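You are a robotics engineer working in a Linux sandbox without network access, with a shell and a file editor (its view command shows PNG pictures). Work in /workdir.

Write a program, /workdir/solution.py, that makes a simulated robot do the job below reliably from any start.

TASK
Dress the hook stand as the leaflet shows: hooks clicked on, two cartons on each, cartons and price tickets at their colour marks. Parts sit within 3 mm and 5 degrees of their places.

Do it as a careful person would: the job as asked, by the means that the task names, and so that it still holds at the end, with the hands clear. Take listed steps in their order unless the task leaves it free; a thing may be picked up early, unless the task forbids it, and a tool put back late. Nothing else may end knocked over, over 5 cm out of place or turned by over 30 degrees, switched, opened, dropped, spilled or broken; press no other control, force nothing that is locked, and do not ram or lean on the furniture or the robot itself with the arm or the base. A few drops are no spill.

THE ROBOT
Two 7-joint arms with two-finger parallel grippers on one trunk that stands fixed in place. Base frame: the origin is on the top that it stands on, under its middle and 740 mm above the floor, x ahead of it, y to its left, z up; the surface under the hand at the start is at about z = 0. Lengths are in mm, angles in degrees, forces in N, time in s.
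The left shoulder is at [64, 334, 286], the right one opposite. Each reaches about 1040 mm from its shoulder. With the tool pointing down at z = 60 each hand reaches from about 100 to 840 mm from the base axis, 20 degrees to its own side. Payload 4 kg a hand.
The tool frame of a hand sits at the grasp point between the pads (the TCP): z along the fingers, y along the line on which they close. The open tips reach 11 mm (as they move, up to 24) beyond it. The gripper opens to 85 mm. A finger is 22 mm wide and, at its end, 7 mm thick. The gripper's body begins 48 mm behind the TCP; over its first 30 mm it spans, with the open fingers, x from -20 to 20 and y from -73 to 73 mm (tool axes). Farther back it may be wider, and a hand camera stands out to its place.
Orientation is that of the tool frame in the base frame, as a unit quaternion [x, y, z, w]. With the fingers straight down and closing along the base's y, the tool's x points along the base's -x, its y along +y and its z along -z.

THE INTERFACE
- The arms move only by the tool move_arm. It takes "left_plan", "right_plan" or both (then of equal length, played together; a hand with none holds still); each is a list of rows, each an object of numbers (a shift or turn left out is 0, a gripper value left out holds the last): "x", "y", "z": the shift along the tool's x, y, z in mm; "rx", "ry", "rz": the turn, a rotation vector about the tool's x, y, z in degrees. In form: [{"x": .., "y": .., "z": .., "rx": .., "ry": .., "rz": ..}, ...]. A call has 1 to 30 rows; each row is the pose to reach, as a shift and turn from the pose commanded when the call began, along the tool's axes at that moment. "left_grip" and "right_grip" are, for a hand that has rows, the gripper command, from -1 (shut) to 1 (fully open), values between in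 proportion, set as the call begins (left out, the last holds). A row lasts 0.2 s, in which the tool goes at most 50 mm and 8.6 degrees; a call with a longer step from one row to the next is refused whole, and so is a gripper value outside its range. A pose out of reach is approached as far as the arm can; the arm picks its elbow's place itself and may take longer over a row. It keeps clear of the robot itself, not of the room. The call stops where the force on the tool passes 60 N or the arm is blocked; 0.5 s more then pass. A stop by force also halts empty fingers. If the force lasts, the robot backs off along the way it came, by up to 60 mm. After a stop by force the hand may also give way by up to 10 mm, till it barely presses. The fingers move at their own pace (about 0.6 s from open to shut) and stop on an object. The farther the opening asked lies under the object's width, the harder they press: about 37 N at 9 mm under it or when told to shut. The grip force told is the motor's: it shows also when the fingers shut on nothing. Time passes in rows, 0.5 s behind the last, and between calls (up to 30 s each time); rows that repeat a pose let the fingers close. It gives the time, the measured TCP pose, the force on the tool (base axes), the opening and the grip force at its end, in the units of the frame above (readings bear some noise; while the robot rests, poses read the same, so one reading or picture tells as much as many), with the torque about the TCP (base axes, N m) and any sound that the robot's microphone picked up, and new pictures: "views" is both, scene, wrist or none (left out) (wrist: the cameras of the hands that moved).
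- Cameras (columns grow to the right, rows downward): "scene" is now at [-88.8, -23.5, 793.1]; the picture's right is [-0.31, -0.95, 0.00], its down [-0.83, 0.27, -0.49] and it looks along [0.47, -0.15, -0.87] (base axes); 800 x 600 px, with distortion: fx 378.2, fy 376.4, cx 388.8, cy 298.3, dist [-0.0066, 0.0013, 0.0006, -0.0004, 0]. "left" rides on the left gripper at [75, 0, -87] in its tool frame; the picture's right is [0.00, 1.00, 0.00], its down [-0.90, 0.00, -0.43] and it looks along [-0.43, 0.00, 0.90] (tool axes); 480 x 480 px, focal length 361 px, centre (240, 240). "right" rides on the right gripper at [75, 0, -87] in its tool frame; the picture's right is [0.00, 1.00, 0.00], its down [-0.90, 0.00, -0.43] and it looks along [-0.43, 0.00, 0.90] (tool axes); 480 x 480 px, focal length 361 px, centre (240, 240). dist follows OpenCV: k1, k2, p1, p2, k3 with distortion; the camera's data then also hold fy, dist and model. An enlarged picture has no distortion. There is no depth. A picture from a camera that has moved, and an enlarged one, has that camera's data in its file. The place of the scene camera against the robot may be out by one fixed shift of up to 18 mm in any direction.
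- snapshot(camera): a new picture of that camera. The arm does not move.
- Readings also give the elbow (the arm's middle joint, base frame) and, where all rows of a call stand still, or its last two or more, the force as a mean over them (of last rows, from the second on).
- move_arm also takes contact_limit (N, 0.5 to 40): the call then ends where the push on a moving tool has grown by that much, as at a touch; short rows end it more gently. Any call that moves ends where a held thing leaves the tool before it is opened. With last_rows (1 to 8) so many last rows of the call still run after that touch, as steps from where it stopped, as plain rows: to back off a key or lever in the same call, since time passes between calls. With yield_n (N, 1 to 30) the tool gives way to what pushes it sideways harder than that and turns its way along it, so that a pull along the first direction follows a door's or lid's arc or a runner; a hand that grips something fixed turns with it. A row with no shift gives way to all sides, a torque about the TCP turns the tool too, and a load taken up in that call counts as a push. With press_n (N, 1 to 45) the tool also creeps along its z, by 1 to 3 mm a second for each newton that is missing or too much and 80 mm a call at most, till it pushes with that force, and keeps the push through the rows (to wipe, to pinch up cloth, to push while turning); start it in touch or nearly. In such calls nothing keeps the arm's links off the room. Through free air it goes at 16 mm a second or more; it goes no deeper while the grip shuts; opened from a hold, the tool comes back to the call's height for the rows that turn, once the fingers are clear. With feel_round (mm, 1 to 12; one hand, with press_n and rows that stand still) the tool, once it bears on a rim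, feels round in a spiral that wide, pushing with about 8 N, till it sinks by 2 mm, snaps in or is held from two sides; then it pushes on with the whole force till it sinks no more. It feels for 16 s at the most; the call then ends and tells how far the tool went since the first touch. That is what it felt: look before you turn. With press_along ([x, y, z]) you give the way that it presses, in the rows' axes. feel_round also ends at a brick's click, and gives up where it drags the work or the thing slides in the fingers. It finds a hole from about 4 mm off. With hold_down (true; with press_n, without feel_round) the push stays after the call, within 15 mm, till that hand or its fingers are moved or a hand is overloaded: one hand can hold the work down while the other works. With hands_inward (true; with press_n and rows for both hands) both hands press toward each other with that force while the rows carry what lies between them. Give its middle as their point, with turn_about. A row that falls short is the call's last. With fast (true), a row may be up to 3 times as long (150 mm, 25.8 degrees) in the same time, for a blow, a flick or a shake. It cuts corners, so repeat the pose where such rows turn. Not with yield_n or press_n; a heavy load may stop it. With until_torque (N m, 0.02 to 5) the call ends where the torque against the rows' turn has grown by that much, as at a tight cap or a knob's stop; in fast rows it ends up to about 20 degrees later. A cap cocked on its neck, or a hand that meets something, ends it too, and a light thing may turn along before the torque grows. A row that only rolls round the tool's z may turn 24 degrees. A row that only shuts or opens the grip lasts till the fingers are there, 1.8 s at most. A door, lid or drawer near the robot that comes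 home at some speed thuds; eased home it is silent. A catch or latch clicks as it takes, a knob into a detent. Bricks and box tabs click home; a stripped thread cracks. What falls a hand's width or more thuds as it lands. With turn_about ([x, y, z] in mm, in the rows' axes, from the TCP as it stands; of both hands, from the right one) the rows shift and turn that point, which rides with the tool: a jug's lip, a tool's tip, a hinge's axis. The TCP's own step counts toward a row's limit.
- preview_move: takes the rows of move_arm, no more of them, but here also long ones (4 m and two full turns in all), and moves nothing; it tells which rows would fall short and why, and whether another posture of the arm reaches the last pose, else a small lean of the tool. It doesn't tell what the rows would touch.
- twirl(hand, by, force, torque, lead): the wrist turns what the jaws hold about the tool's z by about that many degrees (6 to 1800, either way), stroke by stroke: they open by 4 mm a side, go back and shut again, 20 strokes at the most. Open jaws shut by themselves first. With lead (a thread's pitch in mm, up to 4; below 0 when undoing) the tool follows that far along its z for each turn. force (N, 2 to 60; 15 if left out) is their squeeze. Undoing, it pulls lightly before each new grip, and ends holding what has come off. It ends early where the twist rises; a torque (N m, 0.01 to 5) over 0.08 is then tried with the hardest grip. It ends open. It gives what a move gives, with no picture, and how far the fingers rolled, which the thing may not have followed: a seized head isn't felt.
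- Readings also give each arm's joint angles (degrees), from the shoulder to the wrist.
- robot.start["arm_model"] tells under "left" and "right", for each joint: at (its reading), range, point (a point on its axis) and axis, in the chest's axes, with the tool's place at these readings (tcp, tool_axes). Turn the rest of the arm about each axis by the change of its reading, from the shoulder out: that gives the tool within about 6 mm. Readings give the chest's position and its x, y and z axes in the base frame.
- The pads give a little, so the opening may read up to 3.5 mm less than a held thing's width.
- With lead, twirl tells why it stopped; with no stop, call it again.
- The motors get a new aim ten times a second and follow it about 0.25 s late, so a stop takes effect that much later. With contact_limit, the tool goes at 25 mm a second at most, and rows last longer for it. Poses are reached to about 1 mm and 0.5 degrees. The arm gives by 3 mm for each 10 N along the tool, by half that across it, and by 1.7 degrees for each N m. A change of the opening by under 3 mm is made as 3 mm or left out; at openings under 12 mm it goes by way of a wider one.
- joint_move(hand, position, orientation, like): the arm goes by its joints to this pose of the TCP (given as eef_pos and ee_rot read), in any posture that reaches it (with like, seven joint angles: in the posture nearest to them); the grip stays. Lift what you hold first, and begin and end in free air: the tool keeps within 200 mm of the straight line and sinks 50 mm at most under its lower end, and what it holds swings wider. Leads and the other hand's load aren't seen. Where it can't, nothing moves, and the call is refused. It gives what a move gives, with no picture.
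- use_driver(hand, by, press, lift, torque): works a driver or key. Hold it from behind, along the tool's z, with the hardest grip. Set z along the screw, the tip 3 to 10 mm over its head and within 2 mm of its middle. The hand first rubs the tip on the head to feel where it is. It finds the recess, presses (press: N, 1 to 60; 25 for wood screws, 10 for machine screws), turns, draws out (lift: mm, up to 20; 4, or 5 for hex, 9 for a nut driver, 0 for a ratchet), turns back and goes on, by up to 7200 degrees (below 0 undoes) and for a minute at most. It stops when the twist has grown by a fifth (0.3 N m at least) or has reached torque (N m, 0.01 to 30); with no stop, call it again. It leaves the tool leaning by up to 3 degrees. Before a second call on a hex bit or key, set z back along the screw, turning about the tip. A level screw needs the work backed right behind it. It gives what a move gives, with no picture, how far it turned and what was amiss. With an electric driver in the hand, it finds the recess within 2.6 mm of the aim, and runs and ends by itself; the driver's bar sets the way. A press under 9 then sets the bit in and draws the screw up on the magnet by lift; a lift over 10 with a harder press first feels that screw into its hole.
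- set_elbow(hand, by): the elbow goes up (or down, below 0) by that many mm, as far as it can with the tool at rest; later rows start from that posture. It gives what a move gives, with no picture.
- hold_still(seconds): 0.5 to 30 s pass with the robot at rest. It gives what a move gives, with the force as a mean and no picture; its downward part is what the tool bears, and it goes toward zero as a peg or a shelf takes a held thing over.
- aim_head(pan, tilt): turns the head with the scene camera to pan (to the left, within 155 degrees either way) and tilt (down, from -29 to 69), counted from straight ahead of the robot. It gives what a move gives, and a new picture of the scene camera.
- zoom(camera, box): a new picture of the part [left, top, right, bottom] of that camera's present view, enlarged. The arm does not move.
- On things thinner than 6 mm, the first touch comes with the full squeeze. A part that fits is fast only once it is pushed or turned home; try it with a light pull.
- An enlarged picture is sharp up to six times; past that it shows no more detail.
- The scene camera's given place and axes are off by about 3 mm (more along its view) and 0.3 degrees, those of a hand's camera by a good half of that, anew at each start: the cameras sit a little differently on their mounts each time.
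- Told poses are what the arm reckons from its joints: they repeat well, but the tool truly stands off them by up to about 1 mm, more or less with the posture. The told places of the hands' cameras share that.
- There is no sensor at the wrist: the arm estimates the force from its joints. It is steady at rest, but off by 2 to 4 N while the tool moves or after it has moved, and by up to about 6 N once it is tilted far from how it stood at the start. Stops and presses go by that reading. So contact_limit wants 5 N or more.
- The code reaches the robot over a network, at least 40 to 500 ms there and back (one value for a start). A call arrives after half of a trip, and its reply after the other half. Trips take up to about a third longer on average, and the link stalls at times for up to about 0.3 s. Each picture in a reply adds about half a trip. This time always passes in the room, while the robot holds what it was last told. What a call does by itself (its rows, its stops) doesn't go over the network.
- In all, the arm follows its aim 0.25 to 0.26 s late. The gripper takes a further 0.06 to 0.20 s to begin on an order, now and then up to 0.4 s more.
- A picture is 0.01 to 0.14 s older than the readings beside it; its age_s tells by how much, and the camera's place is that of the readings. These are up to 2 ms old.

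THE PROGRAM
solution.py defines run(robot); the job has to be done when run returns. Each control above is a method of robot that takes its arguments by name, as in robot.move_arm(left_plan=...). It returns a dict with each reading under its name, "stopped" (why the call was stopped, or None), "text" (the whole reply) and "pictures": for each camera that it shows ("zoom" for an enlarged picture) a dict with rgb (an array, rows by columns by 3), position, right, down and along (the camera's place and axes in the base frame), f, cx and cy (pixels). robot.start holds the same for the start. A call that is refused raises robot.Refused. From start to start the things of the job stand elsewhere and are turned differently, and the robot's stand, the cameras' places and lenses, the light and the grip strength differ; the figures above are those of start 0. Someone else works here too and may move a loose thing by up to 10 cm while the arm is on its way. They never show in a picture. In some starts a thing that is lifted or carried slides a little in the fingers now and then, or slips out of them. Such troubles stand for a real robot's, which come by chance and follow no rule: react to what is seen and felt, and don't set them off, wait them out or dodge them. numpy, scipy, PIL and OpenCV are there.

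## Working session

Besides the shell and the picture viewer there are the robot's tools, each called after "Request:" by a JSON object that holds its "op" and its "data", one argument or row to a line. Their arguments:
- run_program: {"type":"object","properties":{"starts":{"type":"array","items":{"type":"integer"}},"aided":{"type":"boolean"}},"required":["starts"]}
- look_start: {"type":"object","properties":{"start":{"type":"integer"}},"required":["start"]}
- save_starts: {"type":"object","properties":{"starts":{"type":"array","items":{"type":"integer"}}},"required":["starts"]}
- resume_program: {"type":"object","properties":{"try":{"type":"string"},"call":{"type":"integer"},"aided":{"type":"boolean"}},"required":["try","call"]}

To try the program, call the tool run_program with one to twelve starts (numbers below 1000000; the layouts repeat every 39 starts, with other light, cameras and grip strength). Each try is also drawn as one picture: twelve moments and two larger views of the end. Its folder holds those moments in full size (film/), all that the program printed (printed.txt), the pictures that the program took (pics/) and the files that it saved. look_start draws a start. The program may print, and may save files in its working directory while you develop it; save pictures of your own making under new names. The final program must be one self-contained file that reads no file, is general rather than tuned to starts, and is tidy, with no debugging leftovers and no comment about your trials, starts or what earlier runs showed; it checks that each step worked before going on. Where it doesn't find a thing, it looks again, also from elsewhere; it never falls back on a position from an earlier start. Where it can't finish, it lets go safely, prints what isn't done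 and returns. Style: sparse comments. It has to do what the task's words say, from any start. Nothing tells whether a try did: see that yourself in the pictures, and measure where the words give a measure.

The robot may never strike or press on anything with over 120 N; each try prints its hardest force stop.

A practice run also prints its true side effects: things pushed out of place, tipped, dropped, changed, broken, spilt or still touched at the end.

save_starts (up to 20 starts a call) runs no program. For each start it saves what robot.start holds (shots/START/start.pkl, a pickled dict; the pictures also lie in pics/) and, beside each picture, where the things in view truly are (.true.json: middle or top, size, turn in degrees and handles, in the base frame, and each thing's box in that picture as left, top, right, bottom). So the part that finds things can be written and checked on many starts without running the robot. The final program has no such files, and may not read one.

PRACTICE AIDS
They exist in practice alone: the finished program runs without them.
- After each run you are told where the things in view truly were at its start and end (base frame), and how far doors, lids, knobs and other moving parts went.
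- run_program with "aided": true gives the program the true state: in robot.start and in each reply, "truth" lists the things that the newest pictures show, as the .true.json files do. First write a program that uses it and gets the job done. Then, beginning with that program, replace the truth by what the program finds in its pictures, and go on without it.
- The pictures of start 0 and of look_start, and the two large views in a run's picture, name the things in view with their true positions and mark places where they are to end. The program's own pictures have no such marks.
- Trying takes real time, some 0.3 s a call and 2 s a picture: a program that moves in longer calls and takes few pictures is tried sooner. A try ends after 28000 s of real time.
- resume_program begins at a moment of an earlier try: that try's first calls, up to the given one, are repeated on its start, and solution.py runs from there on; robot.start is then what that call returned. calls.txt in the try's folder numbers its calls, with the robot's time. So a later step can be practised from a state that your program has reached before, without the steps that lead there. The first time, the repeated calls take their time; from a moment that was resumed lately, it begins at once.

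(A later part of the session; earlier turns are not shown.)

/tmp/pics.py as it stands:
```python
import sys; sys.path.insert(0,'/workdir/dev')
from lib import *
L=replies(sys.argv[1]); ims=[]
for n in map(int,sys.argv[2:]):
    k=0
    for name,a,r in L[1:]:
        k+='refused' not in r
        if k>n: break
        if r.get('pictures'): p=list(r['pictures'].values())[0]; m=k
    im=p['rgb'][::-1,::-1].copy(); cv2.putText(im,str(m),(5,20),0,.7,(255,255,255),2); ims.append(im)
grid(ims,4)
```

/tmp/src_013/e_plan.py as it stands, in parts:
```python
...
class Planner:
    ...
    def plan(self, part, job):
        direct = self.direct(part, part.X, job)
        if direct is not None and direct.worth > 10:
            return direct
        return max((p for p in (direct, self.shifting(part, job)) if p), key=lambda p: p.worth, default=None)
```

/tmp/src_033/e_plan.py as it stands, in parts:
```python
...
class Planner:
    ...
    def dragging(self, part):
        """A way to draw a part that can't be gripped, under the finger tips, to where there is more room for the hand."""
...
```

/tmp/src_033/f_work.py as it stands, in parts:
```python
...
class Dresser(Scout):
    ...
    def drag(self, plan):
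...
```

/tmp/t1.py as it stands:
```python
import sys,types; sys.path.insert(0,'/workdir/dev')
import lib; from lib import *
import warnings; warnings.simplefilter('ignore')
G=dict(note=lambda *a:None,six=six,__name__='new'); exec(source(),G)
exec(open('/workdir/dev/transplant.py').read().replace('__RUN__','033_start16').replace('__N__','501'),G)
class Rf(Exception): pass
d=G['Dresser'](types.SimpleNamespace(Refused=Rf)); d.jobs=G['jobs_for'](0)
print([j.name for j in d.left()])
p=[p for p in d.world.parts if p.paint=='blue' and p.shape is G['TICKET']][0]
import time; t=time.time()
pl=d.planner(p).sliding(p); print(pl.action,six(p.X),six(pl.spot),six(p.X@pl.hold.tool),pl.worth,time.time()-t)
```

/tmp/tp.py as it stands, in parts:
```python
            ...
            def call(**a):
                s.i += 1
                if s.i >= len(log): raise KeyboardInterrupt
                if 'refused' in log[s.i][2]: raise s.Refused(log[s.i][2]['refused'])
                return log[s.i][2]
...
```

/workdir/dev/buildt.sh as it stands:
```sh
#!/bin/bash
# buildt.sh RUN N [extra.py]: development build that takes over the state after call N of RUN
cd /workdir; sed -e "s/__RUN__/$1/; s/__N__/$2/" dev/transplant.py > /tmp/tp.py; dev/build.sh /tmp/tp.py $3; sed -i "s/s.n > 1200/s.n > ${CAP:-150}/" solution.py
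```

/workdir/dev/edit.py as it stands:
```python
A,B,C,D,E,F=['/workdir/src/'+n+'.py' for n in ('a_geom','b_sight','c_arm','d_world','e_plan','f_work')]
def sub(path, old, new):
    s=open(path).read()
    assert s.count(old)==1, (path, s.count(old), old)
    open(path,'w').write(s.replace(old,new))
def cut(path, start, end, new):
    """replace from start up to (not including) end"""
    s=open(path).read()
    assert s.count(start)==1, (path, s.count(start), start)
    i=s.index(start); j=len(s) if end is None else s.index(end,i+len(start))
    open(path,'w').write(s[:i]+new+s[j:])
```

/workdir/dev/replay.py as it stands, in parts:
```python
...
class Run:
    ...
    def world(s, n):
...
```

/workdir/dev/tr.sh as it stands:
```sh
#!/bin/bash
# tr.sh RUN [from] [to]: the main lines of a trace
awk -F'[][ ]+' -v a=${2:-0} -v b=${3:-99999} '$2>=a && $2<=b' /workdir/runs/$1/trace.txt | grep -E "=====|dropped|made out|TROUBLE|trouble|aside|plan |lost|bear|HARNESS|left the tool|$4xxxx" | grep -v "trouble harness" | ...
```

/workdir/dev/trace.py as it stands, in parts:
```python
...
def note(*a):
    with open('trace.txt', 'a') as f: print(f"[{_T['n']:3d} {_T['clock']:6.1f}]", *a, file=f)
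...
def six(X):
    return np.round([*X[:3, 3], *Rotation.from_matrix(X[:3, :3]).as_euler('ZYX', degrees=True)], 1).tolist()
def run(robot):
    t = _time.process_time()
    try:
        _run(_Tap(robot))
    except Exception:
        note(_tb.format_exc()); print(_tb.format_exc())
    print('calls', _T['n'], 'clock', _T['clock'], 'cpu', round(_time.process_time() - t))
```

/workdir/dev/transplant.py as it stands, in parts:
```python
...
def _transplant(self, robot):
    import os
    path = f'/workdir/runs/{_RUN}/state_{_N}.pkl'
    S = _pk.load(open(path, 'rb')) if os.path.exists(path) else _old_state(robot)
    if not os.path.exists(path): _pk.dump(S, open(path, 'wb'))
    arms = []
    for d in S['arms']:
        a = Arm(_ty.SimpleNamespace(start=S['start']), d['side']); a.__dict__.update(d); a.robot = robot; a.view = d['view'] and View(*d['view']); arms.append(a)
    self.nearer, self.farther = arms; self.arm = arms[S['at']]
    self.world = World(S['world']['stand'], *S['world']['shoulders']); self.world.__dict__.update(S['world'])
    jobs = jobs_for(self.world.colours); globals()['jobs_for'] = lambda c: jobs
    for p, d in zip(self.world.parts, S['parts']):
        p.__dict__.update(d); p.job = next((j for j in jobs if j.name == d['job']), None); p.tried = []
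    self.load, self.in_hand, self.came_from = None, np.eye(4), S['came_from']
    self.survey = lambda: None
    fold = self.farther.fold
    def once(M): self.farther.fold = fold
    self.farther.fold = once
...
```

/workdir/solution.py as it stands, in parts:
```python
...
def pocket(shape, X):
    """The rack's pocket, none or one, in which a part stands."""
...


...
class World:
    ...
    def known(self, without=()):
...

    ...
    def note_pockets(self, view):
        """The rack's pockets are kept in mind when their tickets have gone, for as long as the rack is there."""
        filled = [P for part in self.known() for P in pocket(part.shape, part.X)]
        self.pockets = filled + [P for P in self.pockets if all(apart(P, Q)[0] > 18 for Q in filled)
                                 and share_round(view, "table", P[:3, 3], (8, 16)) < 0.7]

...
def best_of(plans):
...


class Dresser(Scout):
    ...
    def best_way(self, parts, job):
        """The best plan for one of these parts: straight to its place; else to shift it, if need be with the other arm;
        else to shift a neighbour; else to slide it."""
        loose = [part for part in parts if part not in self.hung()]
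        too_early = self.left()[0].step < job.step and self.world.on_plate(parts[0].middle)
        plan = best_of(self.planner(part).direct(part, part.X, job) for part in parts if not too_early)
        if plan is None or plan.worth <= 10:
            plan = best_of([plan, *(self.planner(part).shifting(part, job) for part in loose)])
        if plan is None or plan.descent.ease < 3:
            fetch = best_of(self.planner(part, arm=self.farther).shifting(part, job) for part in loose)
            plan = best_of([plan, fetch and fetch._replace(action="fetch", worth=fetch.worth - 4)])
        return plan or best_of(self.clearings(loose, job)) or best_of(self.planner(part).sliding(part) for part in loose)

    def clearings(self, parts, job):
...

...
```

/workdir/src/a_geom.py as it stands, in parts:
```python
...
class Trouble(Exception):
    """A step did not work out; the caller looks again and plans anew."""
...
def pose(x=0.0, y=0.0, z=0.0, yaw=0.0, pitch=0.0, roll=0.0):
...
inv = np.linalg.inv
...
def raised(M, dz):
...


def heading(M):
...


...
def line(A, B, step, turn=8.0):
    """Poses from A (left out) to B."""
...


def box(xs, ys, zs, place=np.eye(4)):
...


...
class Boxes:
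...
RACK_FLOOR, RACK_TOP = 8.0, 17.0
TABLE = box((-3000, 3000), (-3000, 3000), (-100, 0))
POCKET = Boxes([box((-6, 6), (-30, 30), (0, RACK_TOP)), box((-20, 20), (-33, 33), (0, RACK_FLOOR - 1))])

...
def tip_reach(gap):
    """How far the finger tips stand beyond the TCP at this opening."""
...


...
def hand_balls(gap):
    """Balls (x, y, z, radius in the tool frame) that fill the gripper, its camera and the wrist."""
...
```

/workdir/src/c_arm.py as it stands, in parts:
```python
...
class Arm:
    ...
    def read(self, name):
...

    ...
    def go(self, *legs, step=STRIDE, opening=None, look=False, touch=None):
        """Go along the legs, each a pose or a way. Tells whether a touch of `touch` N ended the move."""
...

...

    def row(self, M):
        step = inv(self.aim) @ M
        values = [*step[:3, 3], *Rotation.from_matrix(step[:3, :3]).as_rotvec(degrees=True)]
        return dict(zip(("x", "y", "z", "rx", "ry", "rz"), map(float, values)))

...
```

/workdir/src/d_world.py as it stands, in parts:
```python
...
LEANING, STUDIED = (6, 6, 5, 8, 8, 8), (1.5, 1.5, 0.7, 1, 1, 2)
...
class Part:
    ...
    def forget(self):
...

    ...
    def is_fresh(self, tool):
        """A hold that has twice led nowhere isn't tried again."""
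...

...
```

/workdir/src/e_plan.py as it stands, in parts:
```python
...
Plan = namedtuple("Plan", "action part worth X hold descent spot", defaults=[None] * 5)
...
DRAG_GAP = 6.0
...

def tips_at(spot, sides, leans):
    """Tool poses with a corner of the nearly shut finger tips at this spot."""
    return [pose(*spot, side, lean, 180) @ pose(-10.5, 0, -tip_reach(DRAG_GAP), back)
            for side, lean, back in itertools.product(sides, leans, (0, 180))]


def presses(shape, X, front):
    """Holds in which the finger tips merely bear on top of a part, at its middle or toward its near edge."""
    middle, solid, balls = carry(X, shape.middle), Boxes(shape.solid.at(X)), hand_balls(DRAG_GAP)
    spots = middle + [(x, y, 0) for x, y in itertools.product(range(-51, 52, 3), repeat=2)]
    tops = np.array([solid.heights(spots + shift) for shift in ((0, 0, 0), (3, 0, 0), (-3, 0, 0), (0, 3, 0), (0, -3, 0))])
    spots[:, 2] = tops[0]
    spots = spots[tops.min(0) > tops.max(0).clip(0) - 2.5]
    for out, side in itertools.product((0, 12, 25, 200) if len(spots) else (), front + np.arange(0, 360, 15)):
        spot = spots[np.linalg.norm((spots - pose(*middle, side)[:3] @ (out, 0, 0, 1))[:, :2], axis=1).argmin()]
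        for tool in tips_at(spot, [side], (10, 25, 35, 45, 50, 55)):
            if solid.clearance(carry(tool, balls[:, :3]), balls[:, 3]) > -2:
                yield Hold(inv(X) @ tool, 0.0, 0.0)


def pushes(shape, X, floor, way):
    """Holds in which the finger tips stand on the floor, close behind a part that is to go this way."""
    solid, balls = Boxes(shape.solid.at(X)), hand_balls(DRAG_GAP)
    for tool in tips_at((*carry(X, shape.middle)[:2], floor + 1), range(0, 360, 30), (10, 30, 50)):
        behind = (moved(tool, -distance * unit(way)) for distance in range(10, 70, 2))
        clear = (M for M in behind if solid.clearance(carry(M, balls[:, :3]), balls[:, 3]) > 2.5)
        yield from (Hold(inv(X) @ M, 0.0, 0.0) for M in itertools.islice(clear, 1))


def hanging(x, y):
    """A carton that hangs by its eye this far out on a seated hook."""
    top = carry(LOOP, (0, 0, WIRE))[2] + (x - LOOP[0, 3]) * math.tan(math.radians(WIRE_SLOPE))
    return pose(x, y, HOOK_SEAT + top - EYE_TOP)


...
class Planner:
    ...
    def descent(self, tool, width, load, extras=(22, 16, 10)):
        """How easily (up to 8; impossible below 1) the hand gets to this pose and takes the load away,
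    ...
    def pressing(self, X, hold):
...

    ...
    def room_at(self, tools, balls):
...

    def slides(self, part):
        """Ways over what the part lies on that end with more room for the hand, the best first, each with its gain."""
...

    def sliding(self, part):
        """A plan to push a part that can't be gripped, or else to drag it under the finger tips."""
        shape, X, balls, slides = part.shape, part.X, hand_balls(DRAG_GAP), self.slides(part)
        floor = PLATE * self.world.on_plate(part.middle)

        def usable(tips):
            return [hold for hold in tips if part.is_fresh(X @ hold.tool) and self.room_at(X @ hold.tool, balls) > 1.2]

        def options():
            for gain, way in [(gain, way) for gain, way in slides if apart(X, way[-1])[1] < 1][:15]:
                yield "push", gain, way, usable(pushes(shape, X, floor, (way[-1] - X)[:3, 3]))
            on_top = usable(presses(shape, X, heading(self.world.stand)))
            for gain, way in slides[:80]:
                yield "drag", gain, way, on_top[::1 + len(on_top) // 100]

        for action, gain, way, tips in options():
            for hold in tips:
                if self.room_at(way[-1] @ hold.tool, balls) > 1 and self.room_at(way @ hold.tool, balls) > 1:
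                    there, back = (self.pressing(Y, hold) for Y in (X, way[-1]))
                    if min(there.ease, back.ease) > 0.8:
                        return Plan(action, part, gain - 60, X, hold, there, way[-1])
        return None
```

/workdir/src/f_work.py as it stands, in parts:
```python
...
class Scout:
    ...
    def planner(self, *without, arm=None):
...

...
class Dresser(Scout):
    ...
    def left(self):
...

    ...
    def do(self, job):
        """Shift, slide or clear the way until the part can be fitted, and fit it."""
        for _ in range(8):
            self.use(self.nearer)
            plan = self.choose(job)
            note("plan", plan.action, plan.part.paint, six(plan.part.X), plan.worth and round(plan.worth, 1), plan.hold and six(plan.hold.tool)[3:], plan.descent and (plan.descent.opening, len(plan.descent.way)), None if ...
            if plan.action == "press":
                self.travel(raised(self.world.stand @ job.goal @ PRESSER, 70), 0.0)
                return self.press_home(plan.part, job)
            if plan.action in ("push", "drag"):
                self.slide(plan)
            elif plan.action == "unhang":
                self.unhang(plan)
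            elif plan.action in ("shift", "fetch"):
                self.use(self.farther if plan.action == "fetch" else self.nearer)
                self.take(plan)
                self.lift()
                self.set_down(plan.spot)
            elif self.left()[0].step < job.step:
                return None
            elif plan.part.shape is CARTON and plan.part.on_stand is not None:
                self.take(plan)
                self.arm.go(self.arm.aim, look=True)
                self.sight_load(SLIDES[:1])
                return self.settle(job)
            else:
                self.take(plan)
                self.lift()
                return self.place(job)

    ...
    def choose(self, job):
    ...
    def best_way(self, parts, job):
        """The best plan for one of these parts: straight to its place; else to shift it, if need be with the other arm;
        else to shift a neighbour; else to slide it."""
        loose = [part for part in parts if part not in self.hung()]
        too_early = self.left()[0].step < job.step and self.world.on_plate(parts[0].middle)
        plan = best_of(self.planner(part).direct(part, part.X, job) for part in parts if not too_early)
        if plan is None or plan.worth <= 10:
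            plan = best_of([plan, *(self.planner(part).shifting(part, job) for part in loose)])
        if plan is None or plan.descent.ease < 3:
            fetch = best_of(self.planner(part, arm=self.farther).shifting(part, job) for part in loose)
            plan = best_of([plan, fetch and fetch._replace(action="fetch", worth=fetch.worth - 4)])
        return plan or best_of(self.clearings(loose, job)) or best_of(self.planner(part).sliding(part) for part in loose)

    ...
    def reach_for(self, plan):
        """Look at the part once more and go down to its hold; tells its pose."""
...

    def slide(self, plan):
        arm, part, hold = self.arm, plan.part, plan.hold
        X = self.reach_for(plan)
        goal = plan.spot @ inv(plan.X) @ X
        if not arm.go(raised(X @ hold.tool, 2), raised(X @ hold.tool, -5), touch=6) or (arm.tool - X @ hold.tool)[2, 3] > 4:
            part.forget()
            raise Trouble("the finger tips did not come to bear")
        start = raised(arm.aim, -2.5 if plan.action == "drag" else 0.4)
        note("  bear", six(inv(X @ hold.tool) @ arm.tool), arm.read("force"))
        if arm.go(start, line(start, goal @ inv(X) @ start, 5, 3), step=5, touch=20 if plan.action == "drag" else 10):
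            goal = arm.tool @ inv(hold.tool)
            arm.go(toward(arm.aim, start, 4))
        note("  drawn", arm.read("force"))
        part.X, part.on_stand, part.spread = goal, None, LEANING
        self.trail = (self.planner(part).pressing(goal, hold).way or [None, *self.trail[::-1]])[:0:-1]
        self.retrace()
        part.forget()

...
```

View /tmp/m.png

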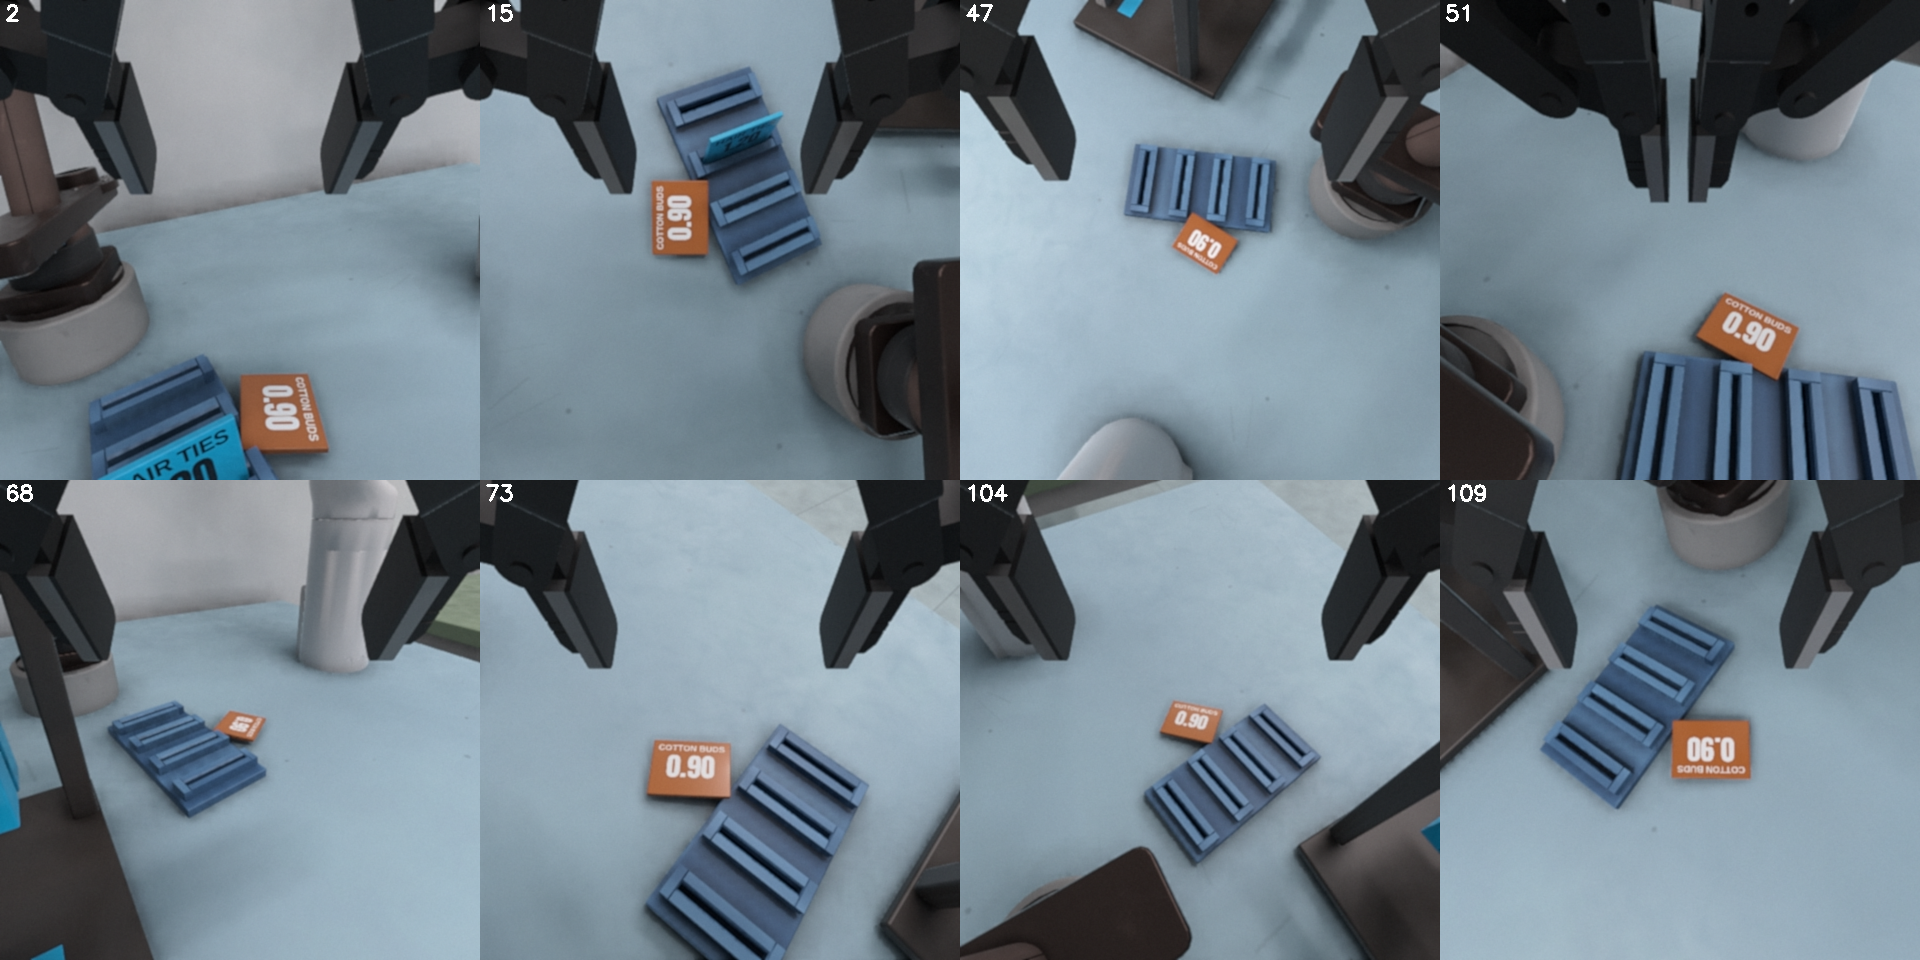

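```bash
cd /workdir; python3 - <<'EOF'
import sys; sys.path.insert(0,'dev')
from edit import *
cut(E,'def tips_at(spot','def presses(','')
sub(E,'''        for tool in tips_at(spot, [side], (10, 25, 35, 45, 50, 55)):
''','''        for lean, back in itertools.product((10, 25, 35, 45, 50, 55), (0, 180)):
            tool = pose(*spot, side, lean, 180) @ pose(-10.5, 0, -tip_reach(DRAG_GAP), back)
''')
cut(E,'def pushes(shape','def hanging(','')
cut(E,'    def sliding(self, part):',None,'''    def dragging(self, part):
        """A plan to draw a part that can't be gripped away under the finger tips."""
        X, balls = part.X, hand_balls(DRAG_GAP)
        tips = [hold for hold in presses(part.shape, X, heading(self.world.stand))
                if part.is_fresh(X @ hold.tool) and self.room_at(X @ hold.tool, balls) > 1.2]
        for gain, way in self.slides(part)[:80] if tips else ():
            for hold in tips[::1 + len(tips) // 100]:
                if self.room_at(way[-1] @ hold.tool, balls) > 1 and self.room_at(way @ hold.tool, balls) > 1:
                    there, back = (self.pressing(Y, hold) for Y in (X, way[-1]))
                    if min(there.ease, back.ease) > 0.8:
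                        return Plan("drag", part, gain - 60, X, hold, there, way[-1])
        return None
''')
sub(F,'''            if plan.action in ("push", "drag"):
                self.slide(plan)''','''            if plan.action == "drag":
                self.drag(plan)''')
sub(F,'self.planner(part).sliding(part)','self.planner(part).dragging(part)')
sub(F,'else to slide it.','else to drag it.')
sub(F,'"""Shift, slide or clear the way','"""Shift, drag or clear the way')
cut(F,'    def slide(self, plan):','        part.X, part.on_stand, part.spread = goal, None, LEANING','''    def drag(self, plan):
        arm, part, hold = self.arm, plan.part, plan.hold
        X = self.reach_for(plan)
        goal = plan.spot @ inv(plan.X) @ X
        if not arm.go(raised(X @ hold.tool, 2), raised(X @ hold.tool, -5), touch=6) or (arm.tool - X @ hold.tool)[2, 3] > 4:
            part.forget()
            raise Trouble("the finger tips did not come to bear on the part")
        note("  bear", six(inv(X @ hold.tool) @ arm.tool), arm.read("force"))
        arm.wipe(goal @ inv(X) @ arm.aim, 8)
        note("  drawn", arm.read("force"), six(inv(goal @ hold.tool) @ arm.tool), arm.reply["text"][:300])
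''')
sub(C,'''    def row(self, M):''','''    def wipe(self, M, force):
        """Go slowly to this pose while bearing down with this force."""
        rows = [self.row(row) for row in [self.aim] * 4 + line(self.aim, M, 5, 3.5)]
        self.call("move_arm", press_n=force, press_along=(-self.aim[2, :3]).tolist(), **{f"{self.side}_plan": rows})

    def row(self, M):''')
sub(A,'POCKET = Boxes([box((-6, 6), (-30, 30), (0, RACK_TOP)), box((-20, 20), (-33, 33), (0, RACK_FLOOR - 1))])',
      'POCKET = Boxes([box((-6, 6), (-32, 32), (0, RACK_TOP)), box((-19, 19), (-36, 36), (0, RACK_FLOOR - 0.5))])')
EOF
sed -i 's/\.sliding(p)/.dragging(p)/' /tmp/t1.py; cat >> /tmp/t1.py <<'EOF'
job=d.left()[0]; pl=d.choose(job); print(pl.action,six(pl.hold.tool),pl.descent.ease)
print([six(P) for P in d.world.pockets])
EOF
OMP_NUM_THREADS=1 python3 /tmp/t1.py; sed -i 's/p\[.rgb.\]\[::-1,::-1\]/p["rgb"][::-1,::-1,::-1]/' /tmp/pics.py; grep -n "RACK_FLOOR\|RACK_TOP\|POCKET\|rack(" src/*.py | cut -c1-170
```

```text
['blue ticket', 'yellow ticket']
drag [105.4, 117.2, 8.6, 118.4, -77.4, 148.8] [120.4, 142.2, 8.6, 118.4, -77.4, 148.8] [100.4, 135.9, 32.5, 0.0, 10.0, 180.0] -56.955722247767085 5.484219789505005
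shift [21.5, 24.5, 19.0, 140.0, 0.0, -90.0] 1.183855277597234
[[323.1, -243.7, 0.0, 0.4, 0.0, 0.0], [84.6, 69.7, 0.0, 20.5, 0.0, 0.0], [185.6, 106.7, 0.0, 20.1, 0.0, 0.0], [117.9, 82.0, 0.0, 20.1, 0.0, 0.0], [152.4, 94.7, 0.0, 19.3, 0.0, 0.0]]
src/a_geom.py:250:RACK_FLOOR, RACK_TOP = 8.0, 17.0
src/a_geom.py:252:POCKET = Boxes([box((-6, 6), (-32, 32), (0, RACK_TOP)), box((-19, 19), (-36, 36), (0, RACK_FLOOR - 0.5))])
src/d_world.py:44:    racked = shape is TICKET and X[2, 2] > 0.9 and -4 < X[2, 3] - RACK_FLOOR < 2.5
src/d_world.py:48:def rack(pockets):
src/d_world.py:49:    return [b for P in pockets for b in POCKET.at(P)]
src/d_world.py:99:        return [b for part in self.known(without) for b in part.shape.solid.at(part.X)] + rack(self.pockets)
src/d_world.py:108:        return seen + rack(self.pockets) + STAND.solid.at(self.stand) + HEAD_POLE + self.own_base
src/d_world.py:195:        X = raised(X, RACK_FLOOR - X[2, 3]) if pocket(part.shape, X) and spread != LEANING else X
src/d_world.py:196:        blocks = Boxes(self.screens([part]) + rack(pocket(part.shape, X)))
src/d_world.py:287:        fine = view.fine * (1 - view.mask(view.outline(rack(self.pockets)), grow=3))
src/d_world.py:322:        rest = pose(z=RACK_FLOOR) if shape is TICKET else shape.rests[0]
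src/d_world.py:337:                if is_sound(result, shape) and (shape is not TICKET or shows_rack(view, result.X[:3, 3])):
src/d_world.py:409:def shows_rack(view, spot):
```

```bash
cd /workdir; python3 - <<'EOF'
import sys; sys.path.insert(0,'dev')
from edit import *
sub(D,'filled = [P for part in self.known() for P in pocket(part.shape, part.X)]','filled = [P for part in self.known() if part.on_stand is None for P in pocket(part.shape, part.X)]')
sub(F,'''        return plan or best_of(self.clearings(loose, job))''','''        if plan and plan.part in loose and plan.descent.ease < 2.5 and len(plan.part.tried) % 2:
            return self.planner(plan.part).dragging(plan.part) or plan
        return plan or best_of(self.clearings(loose, job))''')
sub(F,'''else to shift a neighbour; else to drag it."""''','''else to shift a neighbour; else to drag it. Where there is hardly room to grip it, every other try is a drag."""''')
EOF
sed -i 's/p.tried = \[\]/p.tried = p.tried[:1]/' dev/transplant.py; CAP=90 dev/buildt.sh 033_start16 501; sed -i 's/print(_tb.format_exc())/print(_tb.format_exc()[-200:])/' dev/trace.py solution.py
```

```text
(no output)
```

Request:
{"op": "resume_program", "data": {
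  "try": "033_start16",
  "call": 501,
  "aided": true
}}

```text
start 16: the program ran to its end; ended at 1420 s after 91 calls; force stops 0; side effects: none; picture: runs/036_start16/film.png
truly, at the start (base frame, mm): plaster carton middle [384.0, -493.0, 49.0], turned -166.0 degrees; plaster carton middle [116.0, 232.0, 49.0], turned -80.0 degrees; plaster ticket middle [118.0, 83.0, 27.0], turned 110.0 degrees; floss carton middle [294.0, 225.0, 49.0], turned 55.0 degrees; floss carton middle [342.0, -629.0, 49.0], turned 31.0 degrees; floss ticket middle [186.0, 108.0, 27.0], turned 110.0 degrees; bud carton middle [410.0, -558.0, 49.0], turned -91.0 degrees; bud carton middle [255.0, 120.0, 49.0], turned 87.0 degrees; bud ticket middle [85.0, 71.0, 27.0], turned 110.0 degrees; hair tie carton middle [386.0, 264.0, 49.0], turned -41.0 degrees; hair tie carton middle [245.0, -532.0, 49.0], turned -19.0 degrees; hair tie ticket middle [152.0, 96.0, 27.0], turned 110.0 degrees; loop hook middle [369.0, -435.0, 11.0], turned 90.0 degrees; loop hook middle [258.0, -461.0, 11.0], turned 91.0 degrees; loop hook middle [86.0, -482.0, 11.0], turned 126.0 degrees; loop hook middle [347.0, 99.0, 11.0], turned 125.0 degrees
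truly, at the end (base frame, mm): plaster carton middle [233.0, -329.0, 116.0], turned -90.0 degrees; plaster carton middle [260.0, -329.0, 119.0], turned -90.0 degrees; plaster ticket middle [324.0, -328.0, 31.0], turned 90.0 degrees; floss carton middle [232.0, -243.0, 116.0], turned -90.0 degrees; floss carton middle [260.0, -243.0, 119.0], turned 90.0 degrees; floss ticket middle [323.0, -243.0, 31.0], turned 91.0 degrees; bud carton middle [259.0, -157.0, 119.0], turned 90.0 degrees; bud carton middle [233.0, -157.0, 117.0], turned 90.0 degrees; bud ticket middle [102.0, 125.0, 6.0], turned 176.0 degrees; hair tie carton middle [261.0, -71.0, 119.0], turned 90.0 degrees; hair tie carton middle [233.0, -71.0, 117.0], turned 90.0 degrees; loop hook middle [244.0, -243.0, 165.0], turned 90.0 degrees; loop hook middle [244.0, -157.0, 165.0], turned 90.0 degrees; loop hook middle [244.0, -71.0, 165.0], turned 91.0 degrees; loop hook middle [244.0, -329.0, 165.0], turned 90.0 degrees; ticket holder middle [135.0, 78.0, 8.0], turned 114.0 degrees
", line 2604, in call
    if s.n > 90 or _time.process_time() > 1000: raise RuntimeError('dev cap')
                                                ^^^^^^^^^^^^^^^^^^^^^^^^^^^^^
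RuntimeError: dev cap

calls 91 clock 1418.1 cpu 53
```

```bash
cd /workdir; grep -A6 drawn runs/036_start16/trace.txt | cut -c1-400 | head -20; dev/tr.sh 036_start16 0 600 "gap|!|  part|off|" | grep -v =====
```

```text
[  4 1184.2]   drawn [-2.9 -2.   3.4] [0.8, -0.3, 3.2, -0.3, -0.0, -0.1] clock: 1184.2
left_eef_pos: [459.3, 330.1, 1019.6]
left_ee_rot: [0.574, 0.001, 0.819, 0.002]
left_force: [-1.3, 0.1, -4.9]
left_torque: [0.24, -0.22, -0.11]
left_finger_gap: 85.2
left_finger_force: 0.0
--
[ 21 1234.4]   drawn [-3.3  0.6  1.7] [-0.2, -0.8, 3.1, -0.1, -0.3, -0.3] clock: 1234.4
left_eef_pos: [459.3, 330.1, 1019.6]
left_ee_rot: [0.574, 0.001, 0.819, 0.002]
left_force: [-1.3, -0.3, -4.5]
left_torque: [0.23, -0.14, -0.05]
left_finger_gap: 85.2
left_finger_force: 0.1
--
[ 72 1368.1]   drawn [ 0.5 -0.1  5.3] [3.5, 3.3, 1.4, 0.1, 0.3, -0.3] clock: 1368.1
left_eef_pos: [459.3, 330.1, 1019.6]
left_ee_rot: [0.574, 0.001, 0.819, 0.002]
left_force: [-0.7, 0.0, -3.2]
[  0    0.0] plan drag blue [105.4, 117.2, 8.6, 118.4, -77.4, 148.8] -57.0 [105.8, -5.2, -79.9] (6.0, 2) [120.4, 142.2, 8.6, 118.4, -77.4, 148.8]
[  2 1175.1]   part [105.3, 117.2, 7.8, 116.9, -78.0, 150.0] [ 1.   88.    0.86] 1.0
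[  3 1181.3]   ! the force on the tool changed by as much as was asked; the commanded pose now lies on the row's line, as far along as t []
[  3 1181.3]   bear [-0.0, -0.5, -2.5, -0.3, 0.1, -0.1] [-1.3 -0.3  1.6]
left_finger_gap: 85.2
[ 14 1206.7]   made out 176 blue [106.4, 117.9, 8.8, 109.8, -77.0, 157.6]
[ 14 1206.7] plan shift blue [106.4, 117.9, 8.8, 109.8, -77.0, 157.6] -21.9 [120.0, 0.0, -90.0] (60, 2) [359.0, 100.0, 1.5, 0.0, -90.0, 0.0]
[ 16 1212.5]   part [105.7, 118.0, 8.2, 119.0, -77.6, 148.4] [ 1.   88.    0.84] 1.5
[ 16 1212.5] TROUBLE there is no room for the hand
[ 17 1214.7] plan drag blue [105.7, 118.0, 8.2, 119.0, -77.6, 148.4] -56.8 [105.8, -4.9, -80.2] (6.0, 2) [120.7, 143.0, 8.2, 119.0, -77.6, 148.4]
[ 19 1225.4]   part [105.8, 117.9, 7.4, 117.4, -78.3, 149.6] [ 1.   88.    0.84] 1.0
[ 20 1231.5]   ! the force on the tool changed by as much as was asked; the commanded pose now lies on the row's line, as far along as t []
[ 20 1231.5]   bear [-0.5, -0.9, -2.5, 0.0, 0.3, -0.4] [-3.3  0.2  0.2]
left_finger_gap: 85.2
[ 30 1255.2]   made out 176 blue [107.3, 118.7, 9.9, 112.9, -76.6, 154.4]
[ 30 1255.2] plan shift blue [107.3, 118.7, 9.9, 112.9, -76.6, 154.4] -19.0 [120.0, 0.0, -90.0] (60, 2) [359.0, 100.0, 1.5, 0.0, -90.0, 0.0]
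[ 33 1262.8]   part [106.4, 118.5, 8.9, 118.3, -77.1, 149.1] [ 1.   88.    0.84] 1.6
[ 35 1270.2]   gap 0.0 20.2 [0.2 0.2]
[ 36 1271.8] TROUBLE the grip missed
[ 46 1294.5]   made out 176 yellow [151.2, 85.1, 7.0, 23.7, -0.6, 0.2]
[ 46 1294.5] plan fit yellow [151.2, 85.1, 7.0, 23.7, -0.6, 0.2] 24.0 [0.0, 30.0, 180.0] (72, 2) None
[ 48 1299.2]   part [150.3, 84.5, 7.3, 23.9, 0.6, -0.1] [ 1. 56.  1.] 1.2
[ 50 1306.0]   gap 49.9 26.9 [1.5 0.3]
[ 56 1317.9]   ! the force on the tool changed by as much as was asked; the commanded pose now lies on the row's line, as far along as t []
[ 60 1325.2]   off [-0.2 -0.6 -0.6] 0.9
[ 68 1344.2]   made out 176 blue [102.0, 104.0, 10.5, 118.2, -76.7, 146.5]
[ 68 1344.2] plan drag blue [102.0, 104.0, 10.5, 118.2, -76.7, 146.5] -55.5 [-8.8, -68.1, 16.2] (6.0, 2) [87.0, 104.0, 10.5, 118.2, -76.7, 146.5]
[ 70 1359.4]   part [101.9, 103.5, 8.9, 122.1, -77.2, 143.2] [ 1.   77.    0.85] 1.9
[ 71 1365.6]   ! the force on the tool changed by as much as was asked; the commanded pose now lies on the row's line, as far along as t []
[ 71 1365.6]   bear [1.2, 1.5, -0.4, 0.1, -0.1, 0.1] [-1.9 -1.1  0.7]
left_finger_gap: 85.2
[ 81 1387.0]   made out 176 blue [101.0, 104.2, 10.0, 117.4, -76.8, 148.3]
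[ 81 1387.0] plan drag blue [101.0, 104.2, 10.0, 117.4, -76.8, 148.3] -55.1 [-6.7, -68.2, 13.6] (6.0, 2) [86.0, 104.2, 10.0, 117.4, -76.8, 148.3]
[ 83 1400.1]   part [101.3, 104.1, 8.7, 119.8, -77.2, 145.9] [ 1.   78.    0.85] 1.5
[ 84 1406.3]   ! the force on the tool changed by as much as was asked; the commanded pose now lies on the row's line, as far along as t []
[ 84 1406.3]   bear [1.3, 1.3, -0.9, -0.3, 0.0, 0.0] [-1.  -0.4  2.4]
left_finger_gap: 85.2
```

```bash
cd /workdir && ls && wc -l src/*.py && cat dev/build.sh && cat dev/trace.py
```

```text
__pycache__
dev
pics
runs
shots
solution.py
src
start0
   368 src/a_geom.py
   381 src/b_sight.py
   170 src/c_arm.py
   424 src/d_world.py
   350 src/e_plan.py
   832 src/f_work.py
  2525 total
#!/bin/bash
# build.sh [extra file]: development build with tracing
cd /workdir
python3 - "$@" <<'PY'
import glob,sys
parts=[open(f).read() for f in sorted(glob.glob('src/*.py'))+sys.argv[1:]]
open('solution.py','w').write('\n\n'.join(parts)+open('dev/trace.py').read())
PY
python3 -m py_compile solution.py


# ---- development only: record and trace
import pickle as _pickle, time as _time, traceback as _tb
_run = run
class _Tap:
    def __init__(s, robot):
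        s.r, s.Refused, s.start, s.log, s.n = robot, robot.Refused, robot.start, [], 0
        s.keep('start', {}, robot.start)
    def keep(s, name, args, reply):
        r = dict(reply)
        if r.get('pictures'):
            r['pictures'] = {k: dict(p, rgb=cv2.imencode('.png', np.ascontiguousarray(p['rgb']))[1]) for k, p in r['pictures'].items()}
        with open('replies.pkl', 'ab') as f: _pickle.dump((name, args, r), f)
    def __getattr__(s, name):
        def call(**args):
            if s.n > 1200 or _time.process_time() > 1000: raise RuntimeError('dev cap')
            try:
                reply = getattr(s.r, name)(**args)
            except s.Refused as e:
                s.keep(name, args, {'refused': str(e)}); note('REFUSED', name, str(e)[:200]); raise
            s.n += 1; _T['n'] = s.n; _T['clock'] = reply.get('clock', _T['clock'])
            s.keep(name, args, reply)
            h = [l for l in reply.get('text', '').split('\n') if l.startswith('heard')]
            if reply.get('stopped') or h: note('  !', (reply.get('stopped') or '')[:150], h)
            return reply
        return call
_T = dict(n=0, clock=0)
def note(*a):
    with open('trace.txt', 'a') as f: print(f"[{_T['n']:3d} {_T['clock']:6.1f}]", *a, file=f)
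import warnings as _w; _w.simplefilter('ignore'); np.set_printoptions(suppress=True, linewidth=200)
def six(X):
    return np.round([*X[:3, 3], *Rotation.from_matrix(X[:3, :3]).as_euler('ZYX', degrees=True)], 1).tolist()
def run(robot):
    t = _time.process_time()
    try:
        _run(_Tap(robot))
    except Exception:
        note(_tb.format_exc()); print(_tb.format_exc()[-200:])
    print('calls', _T['n'], 'clock', _T['clock'], 'cpu', round(_time.process_time() - t))
```

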